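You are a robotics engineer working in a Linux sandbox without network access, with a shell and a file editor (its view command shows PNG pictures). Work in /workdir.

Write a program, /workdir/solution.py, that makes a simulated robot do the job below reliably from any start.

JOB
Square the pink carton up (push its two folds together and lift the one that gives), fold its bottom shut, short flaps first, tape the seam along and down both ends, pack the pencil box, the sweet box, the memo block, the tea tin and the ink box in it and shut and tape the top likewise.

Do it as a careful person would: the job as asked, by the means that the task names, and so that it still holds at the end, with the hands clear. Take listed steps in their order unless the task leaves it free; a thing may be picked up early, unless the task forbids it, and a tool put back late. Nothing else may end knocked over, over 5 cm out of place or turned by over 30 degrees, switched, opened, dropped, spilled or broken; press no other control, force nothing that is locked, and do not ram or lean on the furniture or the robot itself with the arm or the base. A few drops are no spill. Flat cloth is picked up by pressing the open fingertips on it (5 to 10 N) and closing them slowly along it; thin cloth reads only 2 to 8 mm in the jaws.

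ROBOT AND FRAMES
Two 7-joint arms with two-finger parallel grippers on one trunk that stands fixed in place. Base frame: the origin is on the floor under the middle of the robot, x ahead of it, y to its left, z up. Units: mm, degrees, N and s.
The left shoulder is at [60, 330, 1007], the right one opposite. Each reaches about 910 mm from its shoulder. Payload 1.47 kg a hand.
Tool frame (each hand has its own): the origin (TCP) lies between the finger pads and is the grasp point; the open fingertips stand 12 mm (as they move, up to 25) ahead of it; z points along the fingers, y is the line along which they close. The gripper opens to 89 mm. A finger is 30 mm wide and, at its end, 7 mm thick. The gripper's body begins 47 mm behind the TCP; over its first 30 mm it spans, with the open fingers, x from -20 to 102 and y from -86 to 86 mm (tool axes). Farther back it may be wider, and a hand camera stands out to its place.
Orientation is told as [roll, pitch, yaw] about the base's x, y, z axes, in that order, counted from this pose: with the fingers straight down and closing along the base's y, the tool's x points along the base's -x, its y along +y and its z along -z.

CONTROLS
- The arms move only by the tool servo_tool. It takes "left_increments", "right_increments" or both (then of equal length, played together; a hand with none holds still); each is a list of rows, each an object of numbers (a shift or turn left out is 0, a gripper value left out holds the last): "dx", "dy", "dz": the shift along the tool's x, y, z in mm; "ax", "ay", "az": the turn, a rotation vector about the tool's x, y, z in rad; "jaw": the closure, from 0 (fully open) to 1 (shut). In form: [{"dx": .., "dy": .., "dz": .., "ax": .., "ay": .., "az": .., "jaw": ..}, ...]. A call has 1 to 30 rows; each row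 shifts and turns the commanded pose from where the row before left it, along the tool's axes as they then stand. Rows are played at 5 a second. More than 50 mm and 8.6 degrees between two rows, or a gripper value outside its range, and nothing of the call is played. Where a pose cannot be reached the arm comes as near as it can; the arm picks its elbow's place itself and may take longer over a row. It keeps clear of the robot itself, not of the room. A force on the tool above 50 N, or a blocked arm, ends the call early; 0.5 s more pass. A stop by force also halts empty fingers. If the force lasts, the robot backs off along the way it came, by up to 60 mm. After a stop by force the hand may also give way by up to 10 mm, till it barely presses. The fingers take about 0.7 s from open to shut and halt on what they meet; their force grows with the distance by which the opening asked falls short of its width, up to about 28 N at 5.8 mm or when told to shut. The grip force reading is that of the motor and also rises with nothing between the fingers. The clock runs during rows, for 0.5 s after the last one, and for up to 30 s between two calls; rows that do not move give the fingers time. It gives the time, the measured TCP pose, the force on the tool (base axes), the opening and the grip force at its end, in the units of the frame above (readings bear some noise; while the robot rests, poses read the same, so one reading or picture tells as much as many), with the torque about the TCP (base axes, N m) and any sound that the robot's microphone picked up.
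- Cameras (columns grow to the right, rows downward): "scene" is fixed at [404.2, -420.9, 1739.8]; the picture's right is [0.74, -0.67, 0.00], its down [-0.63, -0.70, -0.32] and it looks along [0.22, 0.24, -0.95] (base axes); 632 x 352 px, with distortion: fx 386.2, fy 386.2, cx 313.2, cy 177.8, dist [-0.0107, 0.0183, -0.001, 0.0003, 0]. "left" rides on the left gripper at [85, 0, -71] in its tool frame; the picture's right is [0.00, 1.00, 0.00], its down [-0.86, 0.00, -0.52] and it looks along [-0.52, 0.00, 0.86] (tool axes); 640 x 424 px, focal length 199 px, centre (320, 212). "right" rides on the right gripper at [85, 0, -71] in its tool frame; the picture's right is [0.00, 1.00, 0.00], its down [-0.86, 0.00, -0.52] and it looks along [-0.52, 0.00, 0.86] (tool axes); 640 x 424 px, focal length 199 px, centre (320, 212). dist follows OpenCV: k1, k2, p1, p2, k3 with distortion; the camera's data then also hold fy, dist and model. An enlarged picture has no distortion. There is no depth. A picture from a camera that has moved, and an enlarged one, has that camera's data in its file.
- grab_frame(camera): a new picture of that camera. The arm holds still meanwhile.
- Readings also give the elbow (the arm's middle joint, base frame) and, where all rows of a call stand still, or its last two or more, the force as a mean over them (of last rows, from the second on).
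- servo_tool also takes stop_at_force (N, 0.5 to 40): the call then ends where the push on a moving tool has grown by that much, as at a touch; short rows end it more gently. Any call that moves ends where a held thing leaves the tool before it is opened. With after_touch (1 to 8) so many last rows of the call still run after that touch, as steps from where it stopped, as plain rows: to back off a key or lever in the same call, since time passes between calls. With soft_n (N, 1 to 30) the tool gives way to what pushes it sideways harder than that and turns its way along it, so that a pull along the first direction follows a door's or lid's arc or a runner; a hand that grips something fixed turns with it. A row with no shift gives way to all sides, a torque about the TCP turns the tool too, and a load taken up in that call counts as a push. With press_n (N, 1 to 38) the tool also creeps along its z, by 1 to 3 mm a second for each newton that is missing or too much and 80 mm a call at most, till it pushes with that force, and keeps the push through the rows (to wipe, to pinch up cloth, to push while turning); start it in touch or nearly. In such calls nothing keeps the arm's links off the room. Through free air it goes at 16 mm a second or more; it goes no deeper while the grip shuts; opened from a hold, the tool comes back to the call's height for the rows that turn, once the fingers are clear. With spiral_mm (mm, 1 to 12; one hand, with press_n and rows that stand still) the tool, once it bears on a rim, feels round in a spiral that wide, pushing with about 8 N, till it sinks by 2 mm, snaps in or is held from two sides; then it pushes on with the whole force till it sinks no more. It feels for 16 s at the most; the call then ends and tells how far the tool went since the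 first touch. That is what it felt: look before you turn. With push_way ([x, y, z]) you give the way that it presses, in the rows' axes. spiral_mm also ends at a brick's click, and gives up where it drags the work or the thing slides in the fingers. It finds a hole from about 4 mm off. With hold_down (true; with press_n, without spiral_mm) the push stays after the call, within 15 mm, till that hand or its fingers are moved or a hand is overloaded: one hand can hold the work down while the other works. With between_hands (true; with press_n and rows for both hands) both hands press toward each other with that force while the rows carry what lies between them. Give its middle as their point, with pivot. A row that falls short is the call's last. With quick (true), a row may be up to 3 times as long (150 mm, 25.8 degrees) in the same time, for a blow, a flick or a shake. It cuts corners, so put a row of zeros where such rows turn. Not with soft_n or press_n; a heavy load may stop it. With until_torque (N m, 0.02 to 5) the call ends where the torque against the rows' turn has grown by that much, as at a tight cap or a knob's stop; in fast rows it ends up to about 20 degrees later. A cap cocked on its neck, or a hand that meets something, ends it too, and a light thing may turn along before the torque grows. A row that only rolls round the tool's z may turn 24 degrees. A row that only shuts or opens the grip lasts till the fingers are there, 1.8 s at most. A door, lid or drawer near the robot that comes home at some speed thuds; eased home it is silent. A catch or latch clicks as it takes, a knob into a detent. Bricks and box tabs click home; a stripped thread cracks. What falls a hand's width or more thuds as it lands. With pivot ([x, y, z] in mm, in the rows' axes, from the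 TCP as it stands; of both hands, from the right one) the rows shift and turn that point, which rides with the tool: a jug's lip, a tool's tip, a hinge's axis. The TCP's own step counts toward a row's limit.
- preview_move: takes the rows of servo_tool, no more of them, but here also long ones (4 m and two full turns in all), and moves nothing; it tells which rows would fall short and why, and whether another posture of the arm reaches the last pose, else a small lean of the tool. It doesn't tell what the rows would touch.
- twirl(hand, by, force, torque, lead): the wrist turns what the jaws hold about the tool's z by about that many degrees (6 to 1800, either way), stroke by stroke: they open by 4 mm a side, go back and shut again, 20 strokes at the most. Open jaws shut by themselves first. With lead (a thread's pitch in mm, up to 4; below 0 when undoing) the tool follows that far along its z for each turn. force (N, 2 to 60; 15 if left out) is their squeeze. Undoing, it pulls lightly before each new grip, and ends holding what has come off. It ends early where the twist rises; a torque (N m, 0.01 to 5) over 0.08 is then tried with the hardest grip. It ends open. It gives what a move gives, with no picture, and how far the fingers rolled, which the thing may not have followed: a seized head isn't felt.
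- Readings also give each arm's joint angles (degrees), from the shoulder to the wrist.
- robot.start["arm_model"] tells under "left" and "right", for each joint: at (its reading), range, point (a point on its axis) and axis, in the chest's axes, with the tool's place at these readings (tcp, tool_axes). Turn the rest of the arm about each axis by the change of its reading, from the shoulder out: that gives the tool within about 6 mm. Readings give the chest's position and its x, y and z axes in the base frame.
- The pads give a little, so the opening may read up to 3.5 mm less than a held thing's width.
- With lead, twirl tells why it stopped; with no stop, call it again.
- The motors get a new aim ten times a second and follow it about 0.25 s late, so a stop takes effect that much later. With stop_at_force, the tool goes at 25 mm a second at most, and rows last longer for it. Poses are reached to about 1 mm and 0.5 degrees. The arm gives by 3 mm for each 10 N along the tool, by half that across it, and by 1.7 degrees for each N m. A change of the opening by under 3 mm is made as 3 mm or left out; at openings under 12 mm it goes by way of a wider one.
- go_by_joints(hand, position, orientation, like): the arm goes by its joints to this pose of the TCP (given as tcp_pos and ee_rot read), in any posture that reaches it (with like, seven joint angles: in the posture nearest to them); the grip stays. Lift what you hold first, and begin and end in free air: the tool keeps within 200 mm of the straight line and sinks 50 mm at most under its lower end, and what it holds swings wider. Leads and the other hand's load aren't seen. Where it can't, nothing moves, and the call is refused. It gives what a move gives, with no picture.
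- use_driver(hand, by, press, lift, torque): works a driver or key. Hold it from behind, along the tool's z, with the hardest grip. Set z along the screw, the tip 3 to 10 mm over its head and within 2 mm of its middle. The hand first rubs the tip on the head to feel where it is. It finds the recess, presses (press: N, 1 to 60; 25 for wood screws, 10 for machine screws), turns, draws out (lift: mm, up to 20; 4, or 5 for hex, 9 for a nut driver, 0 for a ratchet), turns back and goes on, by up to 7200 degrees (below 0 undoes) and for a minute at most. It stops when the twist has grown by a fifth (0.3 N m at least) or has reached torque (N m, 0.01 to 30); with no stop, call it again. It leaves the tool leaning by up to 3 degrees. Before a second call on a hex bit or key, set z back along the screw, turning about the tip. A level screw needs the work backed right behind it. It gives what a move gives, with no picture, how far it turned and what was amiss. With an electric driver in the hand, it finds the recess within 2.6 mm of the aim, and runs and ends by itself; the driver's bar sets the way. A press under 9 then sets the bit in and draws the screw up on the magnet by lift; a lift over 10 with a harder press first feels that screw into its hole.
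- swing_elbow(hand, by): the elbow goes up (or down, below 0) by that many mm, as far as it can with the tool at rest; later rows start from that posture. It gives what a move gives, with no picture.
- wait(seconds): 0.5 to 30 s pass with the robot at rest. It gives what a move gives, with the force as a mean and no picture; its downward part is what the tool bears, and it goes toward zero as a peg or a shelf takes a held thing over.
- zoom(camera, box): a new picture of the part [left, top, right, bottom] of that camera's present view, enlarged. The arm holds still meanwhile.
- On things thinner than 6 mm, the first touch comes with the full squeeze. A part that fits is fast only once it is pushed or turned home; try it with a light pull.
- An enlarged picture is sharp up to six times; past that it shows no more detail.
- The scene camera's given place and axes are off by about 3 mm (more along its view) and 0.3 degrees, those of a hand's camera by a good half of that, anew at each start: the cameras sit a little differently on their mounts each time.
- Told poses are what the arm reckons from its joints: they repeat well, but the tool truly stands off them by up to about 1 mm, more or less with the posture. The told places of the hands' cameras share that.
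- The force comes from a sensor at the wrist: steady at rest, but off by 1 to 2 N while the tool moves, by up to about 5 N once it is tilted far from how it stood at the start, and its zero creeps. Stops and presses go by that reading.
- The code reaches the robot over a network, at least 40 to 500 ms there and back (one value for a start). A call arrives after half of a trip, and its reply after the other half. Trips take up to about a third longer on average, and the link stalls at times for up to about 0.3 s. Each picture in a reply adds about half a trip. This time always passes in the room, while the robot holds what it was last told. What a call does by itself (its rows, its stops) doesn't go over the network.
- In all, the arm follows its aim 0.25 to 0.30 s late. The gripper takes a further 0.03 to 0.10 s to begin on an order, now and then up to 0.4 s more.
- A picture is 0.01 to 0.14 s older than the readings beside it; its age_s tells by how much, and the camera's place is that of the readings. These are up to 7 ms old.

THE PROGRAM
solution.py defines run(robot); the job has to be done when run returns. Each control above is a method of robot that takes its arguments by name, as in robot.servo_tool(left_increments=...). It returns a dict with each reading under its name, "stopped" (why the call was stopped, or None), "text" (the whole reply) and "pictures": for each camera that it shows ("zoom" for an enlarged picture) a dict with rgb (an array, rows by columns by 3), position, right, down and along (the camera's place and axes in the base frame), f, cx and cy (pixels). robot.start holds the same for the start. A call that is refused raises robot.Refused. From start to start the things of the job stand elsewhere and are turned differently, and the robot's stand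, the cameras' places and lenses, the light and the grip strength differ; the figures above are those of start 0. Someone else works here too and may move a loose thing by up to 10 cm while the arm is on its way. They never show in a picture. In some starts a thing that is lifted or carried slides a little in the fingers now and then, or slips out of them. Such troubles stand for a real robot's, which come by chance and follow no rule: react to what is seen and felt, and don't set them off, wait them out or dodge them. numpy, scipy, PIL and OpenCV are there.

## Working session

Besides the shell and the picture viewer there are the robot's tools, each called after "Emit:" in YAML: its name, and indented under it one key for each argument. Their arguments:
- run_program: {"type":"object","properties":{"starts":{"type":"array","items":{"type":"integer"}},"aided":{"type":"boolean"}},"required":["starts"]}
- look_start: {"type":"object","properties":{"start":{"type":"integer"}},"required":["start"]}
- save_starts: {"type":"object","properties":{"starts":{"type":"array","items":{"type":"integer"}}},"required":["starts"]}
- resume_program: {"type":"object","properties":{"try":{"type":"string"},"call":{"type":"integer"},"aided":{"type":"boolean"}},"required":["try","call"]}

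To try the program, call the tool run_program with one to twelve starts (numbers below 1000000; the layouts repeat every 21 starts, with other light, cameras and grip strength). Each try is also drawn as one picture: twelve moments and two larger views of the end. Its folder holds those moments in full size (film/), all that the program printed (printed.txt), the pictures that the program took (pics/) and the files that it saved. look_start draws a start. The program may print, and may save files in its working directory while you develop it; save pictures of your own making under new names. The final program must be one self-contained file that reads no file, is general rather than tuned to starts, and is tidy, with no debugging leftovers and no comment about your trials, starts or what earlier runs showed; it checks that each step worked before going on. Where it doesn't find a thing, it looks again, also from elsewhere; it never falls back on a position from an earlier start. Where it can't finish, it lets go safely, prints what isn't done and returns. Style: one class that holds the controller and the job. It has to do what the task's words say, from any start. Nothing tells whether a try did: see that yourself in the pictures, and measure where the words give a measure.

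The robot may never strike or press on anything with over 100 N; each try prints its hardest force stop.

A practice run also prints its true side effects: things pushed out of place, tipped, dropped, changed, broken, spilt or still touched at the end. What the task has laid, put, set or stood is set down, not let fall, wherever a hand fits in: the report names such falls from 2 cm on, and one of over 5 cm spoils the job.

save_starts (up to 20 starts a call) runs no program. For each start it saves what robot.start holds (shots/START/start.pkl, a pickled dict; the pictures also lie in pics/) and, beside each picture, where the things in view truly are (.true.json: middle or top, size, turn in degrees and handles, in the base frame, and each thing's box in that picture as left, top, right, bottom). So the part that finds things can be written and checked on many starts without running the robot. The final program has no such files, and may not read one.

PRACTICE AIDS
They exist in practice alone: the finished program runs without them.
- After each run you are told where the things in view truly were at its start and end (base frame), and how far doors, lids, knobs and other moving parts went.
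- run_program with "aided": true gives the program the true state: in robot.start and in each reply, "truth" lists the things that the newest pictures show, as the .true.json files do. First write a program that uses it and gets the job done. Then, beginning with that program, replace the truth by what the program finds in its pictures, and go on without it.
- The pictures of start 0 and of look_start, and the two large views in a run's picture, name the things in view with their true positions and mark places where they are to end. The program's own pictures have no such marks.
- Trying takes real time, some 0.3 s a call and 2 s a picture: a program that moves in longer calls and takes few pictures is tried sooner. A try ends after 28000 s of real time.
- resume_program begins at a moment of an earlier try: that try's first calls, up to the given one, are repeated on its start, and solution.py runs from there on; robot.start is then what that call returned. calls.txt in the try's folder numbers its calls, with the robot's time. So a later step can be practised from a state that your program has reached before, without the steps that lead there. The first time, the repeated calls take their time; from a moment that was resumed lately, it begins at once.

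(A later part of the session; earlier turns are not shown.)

```bash
cd /workdir; cat src/head.py; cat src/ctl.py
```

```text
"""Square up the pink carton, tape its bottom, pack five goods and tape its top.

Lengths are in mm and angles in degrees.  A pose is (TCP position, tool axes as
columns); a waypoint is a pose, with the wanted opening as an optional third item.
"""
import re
from collections import namedtuple
from contextlib import suppress
from functools import partial
from itertools import combinations, compress, product

import cv2
import numpy as np
from scipy.ndimage import map_coordinates
from scipy.optimize import least_squares
from scipy.spatial.transform import Rotation

X, Y, Z = np.eye(3)
SIDE = {"left": 1, "right": -1}
LEVEL_TOOL = np.diag([-1.0, 1.0, -1.0])     # tool axes at roll = pitch = yaw = 0
OPEN = 88.7
HAND_CAMERA = np.array([85.0, 0.0, -71.0])
TABLE = 740.0
ATTEMPTS = 7

# The carton, between the middles of its boards.
HALF_LONG, HALF_WIDE, FLAP = 106.5, 77.0, 74.0
SHORT_HINGE, LONG_HINGE = 47.0, 51.0        # from the middle of the walls
ON_FLAPS, ON_BOTTOM = 126.0, 52.5           # height of that middle over the table
LEFT_FOLD, RIGHT_FOLD = -105.0, 251.7       # lying flat, from the middle of the front wall

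# Where the work is done: both arms reach all round the carton there.
FLAT_SPOT = np.array([630.0, -36.0, TABLE])
BOX_SPOT = np.array([608.0, -48.0, TABLE])
SEAM_SPOT = np.array([630.0, -48.0, TABLE])
PACKING_SPOT = np.array([598.0, -30.0, TABLE])
GUN_SPOT = np.array([630.0, -440.0, TABLE])
GOODS_AREA = np.array([[x, y, TABLE] for x in (480, 920) for y in (-200, 500)])
SEAM_YAW = -15.0
SPLAY = 48.0

GOODS = {"pencil box": (125, 40, 22), "sweet box": (78, 42, 26), "memo block": (52, 52, 30),
         "tea tin": (54, 54, 38), "ink box": (42, 42, 40)}

# Where the goods wait: x and the distance from the table's left edge, and the same for
# a table too narrow for two rows.
PARKING = {"pencil box": ((728, 45), (728, 45)), "sweet box": ((548, 45), (548, 45)),
           "memo block": ((626, 45), (626, 45)), "tea tin": ((715, 130), (832, 45)),
           "ink box": ((560, 130), (893, 45))}

# In the carton's axes: where a good is set down, the hand's place then, the side that has
# room for its camera, and how far the good is pushed afterwards.  The hand only fits in
# near the middle, and the tall goods have to stay clear of the arcs of the short flaps.
PACKING = {
    "pencil box": ((-8, 0, 7.5), (-14, 0), (1, 0), (0, -48)),
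    "sweet box": ((-25, 30, 7.5), (-25, 36), (0, -1), (-49, 0)),
    "memo block": ((24, 38, 7.5), (24, 36), (0, -1), (50, 0)),
    "tea tin": ((-2, 37, 3.5), (-2, 36), (0, -1), None),
    "ink box": ((-2, -44, 29.5), (-2, -38), (0, 1), None),
}

# Points on the outside of a hand, in its own axes.
HAND = np.array([[0, 80, -40], [0, -80, -40], [110, 0, -60], [110, 0, -93], [-58, 0, -78]]
                + [[x, y, z] for x in (-40, 40) for y in (-45, 45) for z in (-60, -130, -200)])

# Colours in the plane of log(red / green) and log(blue / green), seen from the table's
# colour: direction, its tolerance, and the least and the greatest distance.
COLOURS = {"tape gun": (133, 22, 0.35, 3), "ink box": (62, 18, 0.28, 2), "tea tin": (6, 12, 0.27, 3),
           "memo block": (198, 28, 0.12, 1), "pencil box": (-89, 23, 0.16, 3)}

# The tape gun lying on its side: x along the handle to the head, z up, from the handle's middle.
GUN_HEIGHT = 29.0
GUN_SLANT = 42.0
GUN_GRIP = np.array([40.0, 4.0, GUN_SLANT])  # the TCP's x and z, and the hand's slant
HUB, HUB_RADIUS = np.array([130.5, 26.0, 25.0]), 35.5
ROLLER = np.array([234.0, -35.0, 0.0])
ROLLER_RADIUS = 12.0
GUN_GIVE = np.array([0.5, 1.7, 1.7])         # mm that the roller gives for each N
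WALL_PUSH, TOP_PUSH = 6.5, 8.0              # N; tape only sticks under a firm roller


# The camera's side of the hand, its lean that way, and the fingertips' place: from the good's
# middle toward that side, and over its bottom.
Grasp = namedtuple("Grasp", "way tilt offset height")


def vec(*items):
    return np.array(items, float)


def sin(angle):
    return np.sin(np.radians(angle))


def cos(angle):
    return np.cos(np.radians(angle))


def unit(v):
    return np.asarray(v, float) / np.linalg.norm(v)


def heading(angle):
    return vec(cos(angle), sin(angle), 0)


def bearing(v):
    return np.degrees(np.arctan2(v[1], v[0]))


def wrap(angle, period=360):
    return (angle + period / 2) % period - period / 2


def turned(axis, angle):
    return Rotation.from_rotvec(unit(axis) * np.radians(angle)).as_matrix()


def tool_axes(z, x):
    """Axes with the fingers along z and the camera's side as near to x as can be."""
    z = unit(z)
    x = unit(x - z * (x @ z))
    return np.column_stack([x, np.cross(z, x), z])


def leaning(way, angle, camera):
    """Axes of a hand that points down and, by that angle, along a level way."""
    return tool_axes(-Z * cos(angle) + way * sin(angle), camera)


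def tip_at(point, axes, edge=0.0, opening=30.0):
    """The pose that puts the fingertips, or their edge at tool x = edge, at a point."""
    swing = (opening / 2 - 8.2) / 55
    ahead = 25.5 - 55 * (1 - np.sqrt(1 - swing ** 2))
    return point - axes @ vec(edge, 0, ahead), axes


def raised(pose, by):
    return pose[0] + by * Z, pose[1]


def drawn_back(pose, by):
    return pose[0] - by * pose[1][:, 2], pose[1]


def between(start, end, share):
    twist = Rotation.from_matrix(start[1].T @ end[1]).as_rotvec()
    axes = start[1] @ Rotation.from_rotvec(twist * share).as_matrix()
    return start[0] + (end[0] - start[0]) * share, axes


def steps(start, end, step, turn):
    """How many equal steps lead from one pose to another."""
    angle = np.degrees(Rotation.from_matrix(start[1].T @ end[1]).magnitude())
    return max(1, int(np.ceil(max(np.linalg.norm(end[0] - start[0]) / step, angle / turn))))


def project(picture, points):
    """The pixels of points, counted so that a pixel's middle is a whole number."""
    seen = (points - picture["position"]) @ np.column_stack(
        [picture["right"], picture["down"], picture["along"]])
    flat = seen[..., :2] / np.maximum(seen[..., 2:], 10)
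    return picture["f"] * flat + vec(picture["cx"], picture["cy"]) - 0.5


def rays(picture, pixels):
    flat = (pixels + 0.5 - vec(picture["cx"], picture["cy"])) / picture["f"]
    ways = flat @ np.array([picture["right"], picture["down"]]) + picture["along"]
    return ways / np.linalg.norm(ways, axis=-1, keepdims=True)


def on_plane(picture, pixels, height):
    """The points at a height that these pixels show."""
    ways = rays(picture, pixels)
    return picture["position"] + ways * ((height - picture["position"][2])
                                         / np.minimum(ways[..., 2:], -1e-3))


def prism(ring, rise):
    """The four-cornered side panels of a prism over a ring of points."""
    ahead = np.roll(ring, 1, axis=0)
    return np.stack([ring, ahead, ahead + rise, ring + rise], axis=1)


def oblong(length, width):
    return np.array([[1, 1, 0], [-1, 1, 0], [-1, -1, 0], [1, -1, 0]]) * vec(length, width, 0) / 2


def circle(radius):
    return radius * np.array([heading(angle) for angle in range(0, 360, 15)])


def solid(ring, height):
    """The panels of an upright solid, with a fan of them for its top."""
    top = ring + height * Z
    fan = np.stack([top, np.roll(top, 1, axis=0)] + 2 * [top * 0 + top.mean(axis=0)], axis=1)
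    return np.concatenate([prism(ring, height * Z), fan])


def placed(panels, x, y, yaw):
    return panels @ turned(Z, yaw).T + vec(x, y, TABLE)


class CartonPacker:
    """The controller of both arms, the cameras' evaluation and the job itself."""

    def __init__(self, robot):
        self.robot = robot
        self.state = robot.start
        self.model = robot.start["arm_model"]
        self.aim = {hand: self.pose(hand) for hand in SIDE}
        self.load = {hand: None for hand in SIDE}
        self.start_pose = dict(self.aim)
        self.mount = {camera: np.zeros(6) for camera in ("scene", *SIDE)}
        self.attempt, self.troubles = 0, (RuntimeError, ValueError, robot.Refused)
        self.table_edge = np.inf
        # The goods: place and yaw, size as they lie, and the left hand's grasp.
        self.goods, self.size, self.grasp = {}, dict(GOODS), None
        self.packed = []
        # The carton: its middle (lying, that of the front wall), yaw, and how far it is open.
        self.centre, self.yaw, self.angle = BOX_SPOT, -90.0, 0.0
        self.flaps, self.shape, self.look_again = None, None, None
        # The tape gun: where it was taken from, and how it sits in the right hand.
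        self.gun_home = None
        self.grip, self.grip_error = GUN_GRIP, np.zeros(3)
        self.gun_tare, self.drift = None, np.zeros(3)

    # ---------------------------------------------------------------- readings

    def pose(self, hand):
        angles = Rotation.from_euler("xyz", self.state[hand + "_ee_rot"], degrees=True)
        return vec(*self.state[hand + "_tcp_pos"]), angles.as_matrix() @ LEVEL_TOOL

    def force(self, hand):
        return vec(*self.state[hand + "_wrist_force"])

    def opening(self, hand):
        return self.state[hand + "_grip_width"]

    def shoulder(self, hand):
        return vec(60, 330 * SIDE[hand], TABLE)

    @staticmethod
    def require(condition, trouble):
        if not condition:
            raise RuntimeError(trouble)

    # -------------------------------------------------------------- kinematics

    def forward(self, hand, joints):
        """The tool's pose and each joint's point and axis at these joint angles."""
        model = self.model[hand]
        axes = np.array(model["axis"], float)
        axes /= np.linalg.norm(axes, axis=1, keepdims=True)
        turns = Rotation.from_rotvec(axes * np.radians(joints - model["at"])[:, None]).as_matrix()
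        frame, shift = np.eye(3), vec(*self.state["chest position"])
        points, ways = [], []
        for point, axis, turn in zip(np.array(model["point"], float), axes, turns):
            points.append(frame @ point + shift)
            ways.append(frame @ axis)
            shift = shift + frame @ (point - turn @ point)
            frame = frame @ turn
        tool = frame @ model["tcp"] + shift, frame @ np.array(model["tool_axes"]).T
        return tool, np.array(points), np.array(ways)

    def inverse(self, hand, pose, joints, rounds=25):
        """Joint angles near the given ones for a pose, and by how much they miss it."""
        low, high = (np.array(self.model[hand]["range"], float) + [4, -4]).T
        for _ in range(rounds):
            (position, axes), points, ways = self.forward(hand, joints)
            twist = Rotation.from_matrix(pose[1] @ axes.T).as_rotvec()
            error = np.r_[pose[0] - position, 200 * twist]
            miss = np.linalg.norm(error)
            if miss < 0.5:
                break
            error *= min(1, 100 / miss)
            jacobian = np.vstack([np.cross(ways, position - points).T, 200 * ways.T])
            for _ in range(2):
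                gain = np.linalg.solve(jacobian @ jacobian.T + 100 * np.eye(6), error)
                moved = joints + np.degrees(jacobian.T @ gain)
                stuck = (moved < low) | (moved > high)
                if not stuck.any():
                    break
                jacobian[:, stuck] = 0
            joints = np.clip(moved, low, high)
        return joints, miss

    def ease(self, hand, joints, path):
        """How well the arm follows a path from a posture: 65 at best, -100 or less if it cannot."""
        low, high = np.array(self.model[hand]["range"], float).T
        track = [joints]
        for start, end in zip(path, path[1:]):
            count = steps(start, end, 60, 15)
            for k in range(1, count + 1):
                joints, miss = self.inverse(hand, between(start, end, k / count), joints)
                if miss > 1.5:
                    return -100 - miss
                track.append(joints)
        track = np.array(track)
        room = np.minimum(track - low, high - track).min()
        wrist = max(0, track[:, 5].min(), -track[:, 5].max())
        stretch = max(0, 42 - track[:, 3].min())
        return (min(room, 35) + min(wrist, 30) - 2 * stretch - 0.1 * np.abs(track[:, 2]).max()
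                - 0.2 * max(0, -track[:, 1].min() - 30))

    def best_posture(self, hand, path, wide=True):
        """(ease, joint angles at the start) of the posture that suits a path best."""
        uppers = [(10, 10, 0, 100)] + wide * [(-35, 35, 45, 110), (-60, 60, 80, 120)]
        wrists = [(0, 60)] + wide * [(80, 60), (-80, 60), (0, -40)]
        best, tried = (-np.inf, None), []
        for upper in uppers:
            for wrist in wrists:
                for roll in (-110, 0, 110):
                    joints, miss = self.inverse(hand, path[0], vec(*upper, *wrist, roll), 40)
                    if miss > 1 or any(np.abs(joints - old).max() < 20 for old in tried):
                        continue
                    tried.append(joints)
                    ease = self.ease(hand, joints, path)
                    if ease > best[0]:
                        best = ease, joints
        return best

    # ------------------------------------------------------------------ motion

    def move(self, left=None, right=None, step=35.0, turn=7.0, touch=None, slack=25.0):
        """Play the hands' waypoints together; True if the force `touch` ended it early."""
        ways = {hand: way if isinstance(way, list) else [way]
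                for hand, way in (("left", left), ("right", right)) if way is not None}
        rows = {hand: [] for hand in ways}
        last = {hand: self.aim[hand] for hand in ways}
        for index in range(max(map(len, ways.values()))):
            goals = {hand: way[min(index, len(way) - 1)] for hand, way in ways.items()}
            count = max(steps(last[hand], goal, step, turn) for hand, goal in goals.items())
            for hand, goal in goals.items():
                rows[hand] += [between(last[hand], goal, k / count) + tuple(goal[2:])
                               for k in range(1, count + 1)]
                last[hand] = goal[:2]
        while any(rows.values()):
            wanted = dict(self.aim)
            stop = self.play({hand: rows[hand][:30] for hand in rows}, touch, slack)
            if not stop:
                rows = {hand: rows[hand][30:] for hand in rows}
            elif "held thing" not in stop:
                self.require(touch, "the hand met something on its way")
                return True
            else:
                # Empty fingers that spring back from a push also raise this stop.
                self.require(not any(self.lost(hand) for hand in SIDE), "a held thing slipped out")
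                found = re.search(r"row (\d+)", stop)
                done = int(found.group(1)) - 1 if found else 0
                rest = {hand: rows[hand][done:] if hand in rows else [wanted[hand]]
                        for hand in SIDE}
                return self.move(step=min(1.5 * step, 45), turn=8, touch=touch, slack=slack, **rest)
        return False

    def play(self, poses, touch, slack):
        """One servo call through these poses; returns why it was stopped, if it was."""
        arguments = {"stop_at_force": touch} if touch else {}
        for hand, way in poses.items():
            position, axes = self.aim[hand]
            rows = []
            for goal in way:
                shift = axes.T @ (goal[0] - position)
                twist = Rotation.from_matrix(axes.T @ goal[1]).as_rotvec()
                row = dict(zip(("dx", "dy", "dz", "ax", "ay", "az"), map(float, [*shift, *twist])))
                if len(goal) > 2:
                    row["jaw"] = float(np.clip(1 - goal[2] / OPEN, 0, 1))
                rows.append(row)
                position, axes = goal[:2]
            arguments[hand + "_increments"] = rows
            self.aim[hand] = position, axes
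        self.state = self.robot.servo_tool(**arguments)
        stop = self.state["stopped"]
        for hand in SIDE:
            if stop or f"{hand} hand out of reach" in self.state["text"]:
                short = np.linalg.norm(self.aim[hand][0] - self.pose(hand)[0])
                self.aim[hand] = self.pose(hand)
                self.require(stop or short < slack, f"the {hand} hand cannot reach its aim")
        return stop

    def settle(self, hand):
        """In free air the hand is where it is aimed: drop what stops have added up."""
        self.aim[hand] = self.pose(hand)

    def jaws(self, hand, opening):
        row = {"jaw": float(np.clip(1 - opening / OPEN, 0, 1))}
        self.state = self.robot.servo_tool(**{hand + "_increments": [row]})
        return self.opening(hand)

    def lost(self, hand):
        return self.load[hand] is not None and self.opening(hand) < 12

    def wait(self, seconds):
        self.state = self.robot.wait(seconds=seconds)

    def jump(self, hand, pose, joints):
        angles = Rotation.from_matrix(pose[1] @ LEVEL_TOOL).as_euler("xyz", degrees=True)
        self.state = self.robot.go_by_joints(hand=hand, position=pose[0].tolist(),
                                             orientation=angles.tolist(), like=joints.tolist())
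        self.settle(hand)

    def rest_pose(self, hand, axes=None):
        if axes is None:
            axes = tool_axes(-Z, SIDE[hand] * Y)
        return vec(400, 420 * SIDE[hand], TABLE + 350), axes

    def prepare(self, hand, path):
        """Make sure that the arm can follow a path, changing its posture aside if need be."""
        joints = vec(*self.state[hand + "_joint angles"])
        direct = self.ease(hand, joints, [self.aim[hand]] + path)
        if direct > 50:
            return
        aside = self.rest_pose(hand, path[0][1])
        ease, joints = self.best_posture(hand, [aside] + path)
        self.require(max(ease, direct) > -100, f"the {hand} arm cannot follow the way")
        if ease > direct + 8:
            self.rise(hand)
            self.move(**{hand: (aside[0], self.aim[hand][1])}, step=45, slack=200)
            self.jump(hand, aside, joints)

    def rise(self, hand):
        """Lift a hand over all that stands on the table, drawing it in if the arm is stretched."""
        position, axes = self.aim[hand]
        if position[2] < TABLE + 240:
            out = (position - self.shoulder(hand)) * (1, 1, 0)
            high = vec(*position[:2], TABLE + 250) - unit(out) * max(0, np.linalg.norm(out) - 640)
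            self.move(**{hand: (high, axes)}, step=45, slack=80)

    def go_to_rest(self, hands=SIDE):
        for hand in hands:
            pose = self.rest_pose(hand)
            if steps(self.pose(hand), pose, 10, 5) > 1:
                self.rise(hand)
                self.jump(hand, pose, self.best_posture(hand, [pose], wide=False)[1])
```

```bash
cd /workdir; n=$(grep -n "\-\-\-\- taping" src/job.py | cut -d: -f1); echo $n; sed -n "${n},\$p" src/job.py
```

```text
445
    # ------------------------------------------------------------------ taping

    @staticmethod
    def gun_grip(frame, origin, grip):
        """The hand's pose on the handle of a gun that has these axes and origin."""
        return origin + frame @ vec(grip[0], 0, grip[1]), frame @ leaning(X, grip[2], X)

    def gun_axes(self, lean):
        """The gun's axes over the seam, its handle leaning toward the robot's end."""
        travel = -heading(self.yaw)
        head, side = -Z * cos(lean) - travel * sin(lean), np.cross(Z, travel)
        return np.column_stack([head, np.cross(side, head), side])

    def roller_at(self, point, lean):
        """The hand's pose that puts the roller at a point."""
        frame = self.gun_axes(lean)
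        return self.gun_grip(frame, point - frame @ ROLLER, self.grip)

    def lying_grip(self, middle, yaw):
        return self.gun_grip(turned(Z, yaw), middle + GUN_HEIGHT * Z, self.grip)

    def slide_gun(self, hub):
        """Slide the tape gun by its roll, whose top is at `hub`, to free room."""
        for tilt, way in product((0, 25, 45), map(heading, range(0, 360, 30))):
            start, goal = (tip_at(point, leaning(way, tilt, way), -16 * (tilt > 0), 80)
                           for point in (hub, vec(*GUN_SPOT[:2], hub[2])))
            path = [raised(start, 100), start, goal]
            if self.clear_of_carton(path, 0) and self.best_posture("right", path, wide=False)[0] > 10:
                return self.drag("right", start, goal, 80)
        raise RuntimeError("the tape gun is out of reach")

    def swing_gun(self, hub, yaw, turn):
        """Turn the lying tape gun about its roll, by its handle."""
        frames = [turned(Z, yaw + share * turn) for share in np.linspace(0, 1, 8)]
        arc = [self.gun_grip(frame, hub - frame @ HUB, (20, 4, 0)) for frame in frames]
        self.prepare("right", [raised(arc[0], 100), *arc])
        self.move(right=[raised(arc[0], 100) + (60,), raised(arc[0], 40)])
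        if not self.move(right=arc[0], step=5, touch=6):
            self.jaws("right", 0)
            self.move(right=arc, step=15, turn=5)
            self.jaws("right", 60)
        self.move(right=raised(self.aim["right"], 100))

    def find_handy_gun(self):
        """Find the tape gun; if it has fallen, first slide it till it lies handy again."""
        for _ in range(6):
            middle, yaw = self.find_gun()
            home, home_yaw = self.gun_home or (middle, yaw)
            hub, askew = middle + turned(Z, yaw) @ HUB + GUN_HEIGHT * Z, wrap(home_yaw - yaw)
            free = np.linalg.norm((hub - GUN_SPOT)[:2]) < 60
            if abs(askew) < 25 and (free or np.linalg.norm(middle - home) < 110):
                return middle, yaw
            if free:
                self.swing_gun(hub, yaw, np.clip(askew, -90, 90))
            else:
                self.slide_gun(hub)
        raise RuntimeError("the tape gun does not lie handy")

    def take_gun(self, after=()):
        """Grip the tape gun in a posture that also suits the poses `after` it."""
        self.grip = GUN_GRIP
        for _ in range(4):
            found = self.find_handy_gun()
            for _ in range(3):
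                above = raised(self.lying_grip(*found), 140)
                self.prepare("right", [above, raised(above, -140), above, *after])
                self.move(right=above, step=45)
                self.settle("right")
                expected, found = found, self.sight_gun(*found)
                if found is None or np.linalg.norm(found[0] - expected[0]) < 25:
                    break
            if found is None:
                continue
            grip = self.lying_grip(*found)
            self.move(right=[raised(grip, 70) + (49,), raised(grip, 55)])
            if not self.move(right=grip, step=5, touch=6) and 17 < self.jaws("right", 0) < 27:
                seen = self.sight_grip()
                if seen is not None and np.abs(seen - GUN_GRIP).max() < 7:
                    self.load["right"] = "tape gun"
                    self.grip_error = seen - GUN_GRIP
                    self.gun_home = self.gun_home or found
                    self.move(right=[raised(grip, 20), raised(grip, 130)], step=22)
                    return
            self.jaws("right", 49)
            self.move(right=raised(grip, 140))
        raise RuntimeError("the tape gun could not be taken")

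    def check_grip(self):
        """Follow the gun as it slides in the fingers; it must still be held well."""
        seen = self.sight_grip()
        self.require(seen is not None, "the tape gun is not seen in the hand")
        self.grip = seen - self.grip_error
        self.require((np.abs(self.grip - GUN_GRIP) < (14, 8, 7)).all(), "the tape gun has slid")

    def return_gun(self):
        self.move(right=raised(self.lying_grip(*self.gun_home), 130))
        seen = self.sight_grip()
        self.grip = self.grip if seen is None else seen - self.grip_error
        grip = self.lying_grip(*self.gun_home)
        self.move(right=[raised(grip, 130), raised(grip, 25)], step=22)
        self.move(right=raised(grip, -4), step=3, touch=5)
        self.require(not self.lost("right"), "a held thing slipped out")
        self.let_go("right", 49)
        self.gun_home = None
        self.move(right=[raised(grip, 60), raised(grip, 200)])

    def seam(self, level, k, height, across=0.0):
        """A point by its place along the seam toward the robot, over the top, and to the left."""
        return (self.centre - k * heading(self.yaw) + across * heading(self.yaw + 90)
                + (level + LONG_HINGE + 1.5 + height) * Z)

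    def tilt_offset(self, point):
        """By how much the empty right hand's force reading changes between the gun's two leans."""
        poses, forces = [self.roller_at(point, lean) for lean in (3, 55)], []
        self.prepare("right", poses)
        for pose in poses:
            self.move(right=pose, step=45)
            forces.append(self.force("right"))
        return forces[1] - forces[0]

    def roller_force(self, lean):
        """The force on the roller: the reading less that of the gun in free air."""
        upright, offset = self.gun_tare
        force = self.force("right") - upright - offset * (lean - 3) / 52
        self.require(np.linalg.norm(force) < 18 and 17 < self.opening("right") < 28,
                     "the tape gun is caught")
        return force

    def press_roller(self, point, lean, normal, push, learn=True):
        """Bring the roller to a point of a surface, and learn from the force where that lies."""
        frame = self.gun_axes(lean)
        give = frame @ (GUN_GIVE * (normal @ frame))
        self.move(right=self.roller_at(point + self.drift - push * give, lean), step=4, turn=2)
        force = self.roller_force(lean)
        excess = max(force @ normal, np.linalg.norm(force) - 2) - push
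        if learn and (excess > 0 or self.opening("right") < 24):
            self.drift = self.drift + normal * (normal @ give) * np.clip(0.9 * excess, -3, 4)
        return push + excess

    def meet_surface(self, point, lean, normal, push):
        for _ in range(12):
            if abs(self.press_roller(point, lean, normal, push) - push) < 1.3:
                return
        raise RuntimeError("the roller does not bear on the carton")

    def run_tape(self, level):
        """With the gun, run tape up the far end, along the seam and down the near end, and cut it."""
        along, end = heading(self.yaw), HALF_LONG + 1.5 + ROLLER_RADIUS
        place = partial(self.seam, level)

        def gun(k, height, lean, across=0.0):
            return self.roller_at(place(k, height, across) + self.drift, lean)

        def hold(height, opening=62):
            """The left fingers astride the seam, one on each long flap."""
            return tip_at(place(50, height), leaning(heading(self.yaw - 30), 35, Z), -16, 62) + (opening,)

        def anchor(height, across=58):
            """The left fingers beside the tape's way."""
            return tip_at(place(10, height, across), leaning(heading(self.yaw - 90), 55, Z), -16, 62)

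        self.grip, self.drift = GUN_GRIP, np.zeros(3)
        offset = self.tilt_offset(place(-60, 40, -260))
        self.prepare("left", [hold(130)[:2], hold(0)[:2], anchor(50, 90), anchor(0)])
        self.move(left=[hold(130, 80), hold(75, 80)])
        self.close_in(left=hold(44, 80))
        self.move(left=[hold(30, 75), hold(15, 66), hold(0), hold(-13)], step=5)
        self.require(self.force("left")[2] > 8, "the long flaps were missed")

        self.take_gun([gun(-60, -40, 3, -260), gun(-end, -55, 3), gun(-end, 12, 3),
                       gun(end, 12, 55), gun(end, -55, 55)])
        self.move(left=hold(-13), right=gun(-60, -40, 3, -260))
        self.check_grip()
        self.move(right=[gun(-end - 22, -55, 3, -170), gun(-end - 22, -55, 3), gun(-end - 10, -55, 3)])
        self.check_grip()
        self.gun_tare = self.force("right"), offset
        self.drift = 5 * along
        self.meet_surface(place(-end, -55), 3, along, WALL_PUSH)
        for height in (-42, -29, -16, -4):
            self.press_roller(place(-end, height), 3, along, WALL_PUSH)
        self.move(right=[gun(11 - end, 7.5, 3), gun(18 - end, 7.5, 3)], step=2)
        for k in (-100, -92, -80, -65):
            self.press_roller(place(k, ROLLER_RADIUS), 3, Z, TOP_PUSH)

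        # The tape holds the flaps by now, and the left hand makes way.
        self.move(left=[hold(30), anchor(50, 90), anchor(15)], step=20)
        self.move(left=anchor(-12), step=3)
        self.meet_surface(place(-65, ROLLER_RADIUS), 3, Z, TOP_PUSH)
        for k, lean in zip(np.linspace(-50, 96, 11), np.linspace(8, 55, 11)):
            self.press_roller(place(k, ROLLER_RADIUS), lean, Z, TOP_PUSH)
        while self.press_roller(place(k, ROLLER_RADIUS), 55, Z, TOP_PUSH, learn=False) > 2.5:
            self.require(k < end + 15, "the roller did not pass the near edge")
            k += 2
        self.drift = self.drift - along * (k + 10 - end)
        self.meet_surface(place(end, -4), 55, -along, WALL_PUSH)
        for height in (-8, -13, -20, -31, -43, -55):
            self.press_roller(place(end, height), 55, -along, WALL_PUSH)
        # Tilting the gun up brings the blade to the wall.
        self.move(right=gun(end - 5, -52, 35), turn=2)
        self.move(right=gun(end + 8, -52, 30), step=3, turn=2)
        self.move(right=[gun(end + 40, -50, 30), gun(end + 30, 0, 25, -170), gun(0, 0, 3, -260)])
        self.return_gun()
        self.move(left=[anchor(10), anchor(80, 120)], step=15)

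    def tape(self, level):
        if self.attempt and self.is_taped(level):
            return
        if not self.stands_at(SEAM_SPOT, SEAM_YAW):
            height = max(level, ON_BOTTOM + 28)
            self.roll_over(self.centre + height * Z, SEAM_SPOT + height * Z,
                           (self.yaw + 90, SEAM_YAW + 90), HALF_WIDE + 1.5, (0, 0), height + 24)
            self.centre, self.yaw = SEAM_SPOT, SEAM_YAW
            self.look_again()
        self.go_to_rest(["left"])
        self.run_tape(level)
        self.go_to_rest()
        self.require(self.is_taped(level), "the tape does not lie as it should")

    # ----------------------------------------------------------------- packing

    def in_carton(self, u, v, height=0.0):
        return self.centre + turned(Z, self.yaw) @ vec(u, v, height)

    def pack(self, name):
        """Put a good in its place; if that is taken time and again, on what lies in the middle."""
        place, hand_place, side, _ = PACKING[name]
        self.swing_to(PACKING_SPOT, 0.0, ON_BOTTOM)
        self.go_to_rest(["right"])
        way = self.in_carton(*side) - self.centre
        offset = np.subtract(hand_place, place[:2]) @ side

        def after(grasp):
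            pose = self.grasp_pose(name, self.in_carton(*place), grasp._replace(way=way))
            over = raised(pose, 178 - place[2])
            return [(over[0] + (200 - hand_place[1]) * heading(self.yaw + 90), over[1]), over, pose]

        if self.attempt:
            self.survey_goods()
        for _ in range(4):
            if name in self.packed:
                return
            height = max(self.size[name][2] - 26, 20 * abs(side[1]) - place[2])
            if grasp := self.choose_grasp(name, after, (0,), offset, height):
                break
            self.park(name, self.spots_at_hand())
        self.require(grasp, f"the {name} cannot be gripped from above")
        self.pick(name, grasp, after)
        beside, over, pose = after(grasp)
        self.move(left=[raised(self.aim["left"], 60), beside, over], step=30)
        self.confirm_carton()
        self.move(left=raised(pose, 130 - place[2]), step=16)
        early, room = self.lower(pose), 12
        if early > room and self.attempt > 1:
            pose = pose[0] - place[0] * heading(self.yaw), pose[1]
            self.move(left=[raised(self.aim["left"], 60), raised(pose, 130 - place[2])], step=16)
            early, room = self.lower(pose), 97 - place[2] - self.size[name][2]
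        self.require(early <= room, "something is in the way")
        self.let_go("left", self.size[name][1] + 7)
        self.packed.append(name)
        self.move(left=[raised(self.aim["left"], 80), over, beside], step=20)

    def push_aside(self, name):
        """Slide a packed good along the floor with the shut fingers, while the carton is held."""
        place, hand_place, side, push = PACKING[name]
        way, camera = (unit(self.in_carton(*step) - self.centre) for step in (push, side))
        face = self.in_carton(*hand_place, place[2] + 11) - way * self.size[name][1] / 2
        end = np.linalg.norm(push) - 12

        def finger(forward, lift):
            # Across the carton, the hand has to lean away from the walls.
            lean = np.interp(forward, (-25, 0, end), (-23, 0, 10)) if push[1] else 0
            return tip_at(face + forward * way + lift * Z, leaning(way, lean, camera), opening=0)

        self.take_flap(self.pinch_pose(ON_BOTTOM, self.in_carton(-1.2 * push[0], 0), self.yaw))
        over = finger(0, 165)
        self.prepare("left", [over, finger(-18, 0), finger(end, 0)])
        self.move(left=over + (0,))
        for back in (18, 25):
            self.move(left=finger(-back, 85), step=15)
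            if not self.move(left=finger(-back, 0), step=4, touch=3):
                self.move(left=[finger(0, 0), finger(end, 0)], step=6, touch=8)
                self.move(left=(self.aim["left"][0] - 6 * way, self.aim["left"][1]))
                break
        self.move(left=[raised(self.aim["left"], 80), over], step=20)
        self.leave_flap()
        self.look_again()

    # ----------------------------------------------------------------- the job

    def steps_of_job(self):
        def shut(end, level, splay):
            return [(f"fold the {end}'s short flaps", partial(self.fold_short_flaps, level, splay)),
                    (f"fold the {end}'s long flaps", partial(self.fold_long_flaps, level, splay)),
                    (f"tape the {end}", partial(self.tape, level))]

        def stow(name):
            steps = [(f"pack the {name}", partial(self.pack, name)),
                     (f"push the {name} aside", partial(self.push_aside, name))]
            return steps if PACKING[name][3] else steps[:1]

        return [("check the cameras", self.calibrate),
                ("move the goods aside", self.clear_table),
                ("open the carton", self.open_tube),
                ("square the carton up", self.square_up),
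                ("stand it bottom up", self.stand_bottom_up),
                *shut("bottom", ON_FLAPS, 0),
                ("tip it on one end", self.tip_on_end),
                ("stand it upright", self.stand_upright),
                ("bend the long top flaps out", self.splay_long_flaps),
                *[step for name in GOODS for step in stow(name)],
                *shut("top", ON_BOTTOM, SPLAY)]

    def back_off(self, hand):
        """Lift a hand clear from wherever it is, and draw it to its own side of the table."""
        position, axes = self.pose(hand)
        if self.lost(hand) and self.load[hand] in GOODS:
            self.goods[self.load[hand]] = vec(*position[:2], TABLE), bearing(axes[:, 0])
        if self.load[hand] is None or self.lost(hand):
            self.let_go(hand, self.opening(hand) + 12)
            position = drawn_back((position, axes), 40)[0]
        elif self.load[hand] == "tape gun":
            frame = axes @ leaning(X, self.grip[2], X).T
            roller = position + frame @ (ROLLER - self.grip[0] * X)
            position = position + 15 * unit((roller - self.centre) * (1, 1, 0))
        height = max(position[2] + 60, TABLE + 280)
        for point in (position, vec(*position[:2], height), vec(570, 255 * SIDE[hand] - 75, height)):
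            with suppress(RuntimeError):
                self.move(**{hand: (point, axes)}, step=20, slack=80)

    def empty_hands(self):
        """Get clear, stand a held good on a free spot, and put the tape gun back."""
        for hand in SIDE:
            self.back_off(hand)
        if name := self.load["left"]:
            spots = [self.goods[name][0]] + self.spots_at_hand()
            free = [spot for spot in spots if self.room_for(name, spot, 0) > 5] or spots
            self.stand_at(free[self.attempt // 2 % len(free)])
        if self.gun_home:
            if not self.load["right"]:
                self.take_gun()
            self.return_gun()
        self.go_to_rest()

    def persist(self, name, step):
        """Run a step, which checks its own result, and begin it anew after a mishap."""
        for attempt in range(ATTEMPTS):
            self.attempt = attempt
            try:
                if attempt:
                    self.empty_hands()
                    if self.look_again:
                        self.look_again()
                step()
                return True
            except self.troubles as trouble:
                print(f"Attempt {attempt + 1} to {name} failed: {trouble}")
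        return False

    def give_up(self):
        """Leave nothing in the hands; what cannot be put back is set down where it is held."""
        with suppress(*self.troubles):
            self.empty_hands()
        for hand in SIDE:
            if self.load[hand]:
                position, axes = self.pose(hand)
                with suppress(*self.troubles):
                    self.move(**{hand: (vec(*position[:2], TABLE), axes)}, step=10, touch=4)
                    self.let_go(hand, OPEN)

    def work(self):
        todo = self.steps_of_job()
        while todo and self.persist(*todo[0]):
            todo.pop(0)
        if todo:
            self.give_up()
            print("Not done:", "; ".join(name for name, _ in todo))
        with suppress(*self.troubles):
            self.go_to_rest()grep: warning: stray \ before -
grep: warning: stray \ before -
grep: warning: stray \ before -
```

```bash
cd /workdir; n=$(grep -n "def gun_seen" src/see.py | cut -d: -f1); sed -n "$((n-3)),\$p" src/see.py
```

```text
        self.flaps, self.look_again = angles, partial(self.look_at_box, level, short, long)
        return angles

    def gun_seen(self, picture):
        """(middle of the handle, yaw) of the lying tape gun, by its two blue parts; or None."""
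        hubs, handles = [], []
        for outline in self.blobs(self.coloured(picture, "tape gun"), 3, 5)[:8]:
            points = on_plane(picture, outline[:, 0], TABLE + GUN_HEIGHT + 20)
            (x, y), sides, _ = cv2.minAreaRect(np.float32(points[:, :2]))
            if 55 < min(sides) and max(sides) < 95:
                hubs.append((vec(x, y, TABLE), outline))
            elif 12 < min(sides) < 48 and 100 < max(sides) < 160:
                handles.append((vec(x, y, TABLE), outline))
        panels = np.concatenate([solid(circle(HUB_RADIUS) + HUB, 0.5),
                                 solid(oblong(126, 17.5) + vec(7, -1, -15), 30)]) + GUN_HEIGHT * Z
        for (hub, round_outline), (handle, long_outline) in product(hubs, handles):
            if abs(np.linalg.norm(hub - handle) - 127) < 20:
                sights = [(picture, self.filled(picture, [round_outline, long_outline]), 1.0)]
                values, agree = self.fit(sights, lambda values: placed(panels, *values),
                                         (*handle[:2], bearing(hub - handle) - 12), 100)
                if agree > 0.6:
                    return vec(*values[:2], TABLE), values[2]
        return None

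    def find_gun(self):
        """Look down on the table's right part, from one place after another."""
        for x, y in ((560, -560), (560, -330), (540, -720), (640, -450), (560, -100)):
            pose = vec(x, y, TABLE + 300), leaning(X, GUN_SLANT, X)
            self.prepare("right", [pose])
            self.move(right=pose + (OPEN,), step=45)
            area = vec(720, y, TABLE) + oblong(520, 640)
            found = (self.gun_seen(self.view("right", area))
                     or self.gun_seen(self.view("scene", area)))
            if found:
                return found
        raise RuntimeError("the tape gun was not found")

    def sight_gun(self, middle, yaw):
        return self.gun_seen(self.view("right", middle + np.outer((-60, 180), heading(yaw)), 140))

    def sight_grip(self):
        """Where the right hand holds the gun: along it, over its middle plane, and the slant."""
        position, axes = self.pose("right")

        def hub(grip):
            point, slant = self.gun_grip(np.eye(3), np.zeros(3), grip)
            return position + (solid(circle(HUB_RADIUS) + HUB, 0.5) - point) @ slant @ axes.T

        picture = self.view("right", hub(self.grip), 70)
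        outlines = self.blobs(self.coloured(picture, "tape gun"), 3, 5)[:1]
        grip, agree = self.fit([(picture, self.filled(picture, outlines), 3.0)], hub, self.grip, 20)
        return grip if agree > 0.7 else None

    def tape_runs(self, picture, start, end, across):
        """Whether a strip of tape lies without a gap between two points of the carton."""
        line = np.linspace(start, end, int(np.linalg.norm(end - start) / 2))
        pixels = project(picture, line[:, None] + np.outer(np.arange(-50, 51), across))
        pixels = pixels.astype(np.float32)
        pink = cv2.remap(self.coloured(picture, "carton"), pixels[..., 0], pixels[..., 1],
                         cv2.INTER_NEAREST, borderValue=1)
        return bool(((pink == 0).sum(axis=1) > 30).all())

    def is_taped(self, level):
        """Look along the seam and at both ends."""
        if self.look_at_box(level, 90, 90)[1::2].min() < 75:
            return False
        along = heading(self.yaw)
        left = np.cross(Z, along)
        top = self.centre + (level + LONG_HINGE + 1.5) * Z
        far, near = top + (HALF_LONG + 1.5) * along, top - (HALF_LONG + 1.5) * along
        if not self.tape_runs(self.view("left", [far, near], 70), far - 5 * along, near + 5 * along, left):
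            return False
        for edge, offset, turn, lean in ((far, vec(90, -110, 45), -15, 0),
                                         (near, vec(-170, -130, 90), -143, 22)):
            outward = heading(self.yaw + turn)
            pose = top + turned(Z, self.yaw) @ offset, leaning(-outward, lean, outward)
            self.prepare("right", [pose])
            self.move(right=pose + (OPEN,), step=40)
            picture = self.view("right", [edge, edge - 60 * Z], 60)
            if not self.tape_runs(picture, edge - 12 * Z, edge - 40 * Z, left):
                return False
        return True
```

```bash
cd /workdir; ls runs/053_start44 | grep -i -E "gun" | head -20; ls runs/053_start22 | grep -i -E "gun" | head -30; sed -n 1,60p dev/mont.py; cat dev/s3.py
```

```text
v047_find_gun_r.pkl
v047_find_gun_r.png
v048_sight_gun_r.pkl
v048_sight_gun_r.png
v050_find_gun_r.pkl
v050_find_gun_r.png
v051_sight_gun_r.pkl
v051_sight_gun_r.png
v053_find_gun_r.pkl
v053_find_gun_r.png
v054_sight_gun_r.pkl
v054_sight_gun_r.png
v056_find_gun_r.pkl
v056_find_gun_r.png
v057_sight_gun_r.pkl
v057_sight_gun_r.png
v060_find_gun_r.pkl
v060_find_gun_r.png
v061_find_gun_s.pkl
v061_find_gun_s.png
v048_find_gun_r.pkl
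v048_find_gun_r.png
v049_sight_gun_r.pkl
v049_sight_gun_r.png
v116_find_gun_r.pkl
v116_find_gun_r.png
v117_sight_gun_r.pkl
v117_sight_gun_r.png
v122_find_gun_r.pkl
v122_find_gun_r.png
v123_find_gun_s.pkl
v123_find_gun_s.png
v124_find_gun_r.pkl
v124_find_gun_r.png
v125_find_gun_s.pkl
v125_find_gun_s.png
v126_find_gun_r.pkl
v126_find_gun_r.png
v127_find_gun_s.pkl
v127_find_gun_s.png
v128_find_gun_r.pkl
v128_find_gun_r.png
v129_find_gun_s.pkl
v129_find_gun_s.png
v130_find_gun_r.pkl
v130_find_gun_r.png
v131_find_gun_s.pkl
v131_find_gun_s.png
v132_find_gun_r.pkl
v132_find_gun_r.png
import sys,cv2,numpy as np,glob,os
# mont.py rundir cols name...
d=sorted(glob.glob('/workdir/runs/*'))[-1] if sys.argv[1]=='last' else glob.glob('/workdir/runs/'+sys.argv[1]+'*')[0]
cols=int(sys.argv[2]);names=sys.argv[3:]
fs=[]
for n in names:
    fs+=sorted(glob.glob(f'{d}/{n}.png'))
ims=[]
for f in fs:
    im=cv2.imread(f);h,w=im.shape[:2];k=min(640/w,424/h);im=cv2.resize(im,(int(w*k),int(h*k)),interpolation=cv2.INTER_AREA)
    cv2.putText(im,os.path.basename(f)[:-4],(5,18),0,.6,(0,0,0),3);cv2.putText(im,os.path.basename(f)[:-4],(5,18),0,.6,(0,255,255),1);ims.append(im)
if not ims: cv2.imwrite("/workdir/m.png",np.zeros((8,8,3),np.uint8));sys.exit()
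H=max(i.shape[0] for i in ims)
ims=[cv2.copyMakeBorder(i,0,H-i.shape[0],0,640-i.shape[1],0) for i in ims]
while len(ims)%cols: ims.append(np.zeros_like(ims[0]))
g=np.vstack([np.hstack(ims[i:i+cols]) for i in range(0,len(ims),cols)])
k=min(1,float(os.environ.get('W',1500))/g.shape[1]);g=cv2.resize(g,None,fx=k,fy=k,interpolation=cv2.INTER_AREA)
cv2.imwrite('/workdir/m.png',g);print(d,len(fs))

def drop(d):
    d.table_edge = 448; d.angle = 90; d.centre, d.yaw = vec(633, -49, TABLE), -17
    d.goods = {name: (d.parking_spot(name), 0.0) for name in GOODS}
    d.gun_home = vec(647, -492, TABLE), -19.0
    d.jaws("right", 60); d.wait(2)
    d.empty_hands()
    d.look_at_box(ON_FLAPS, 90, 53)
```

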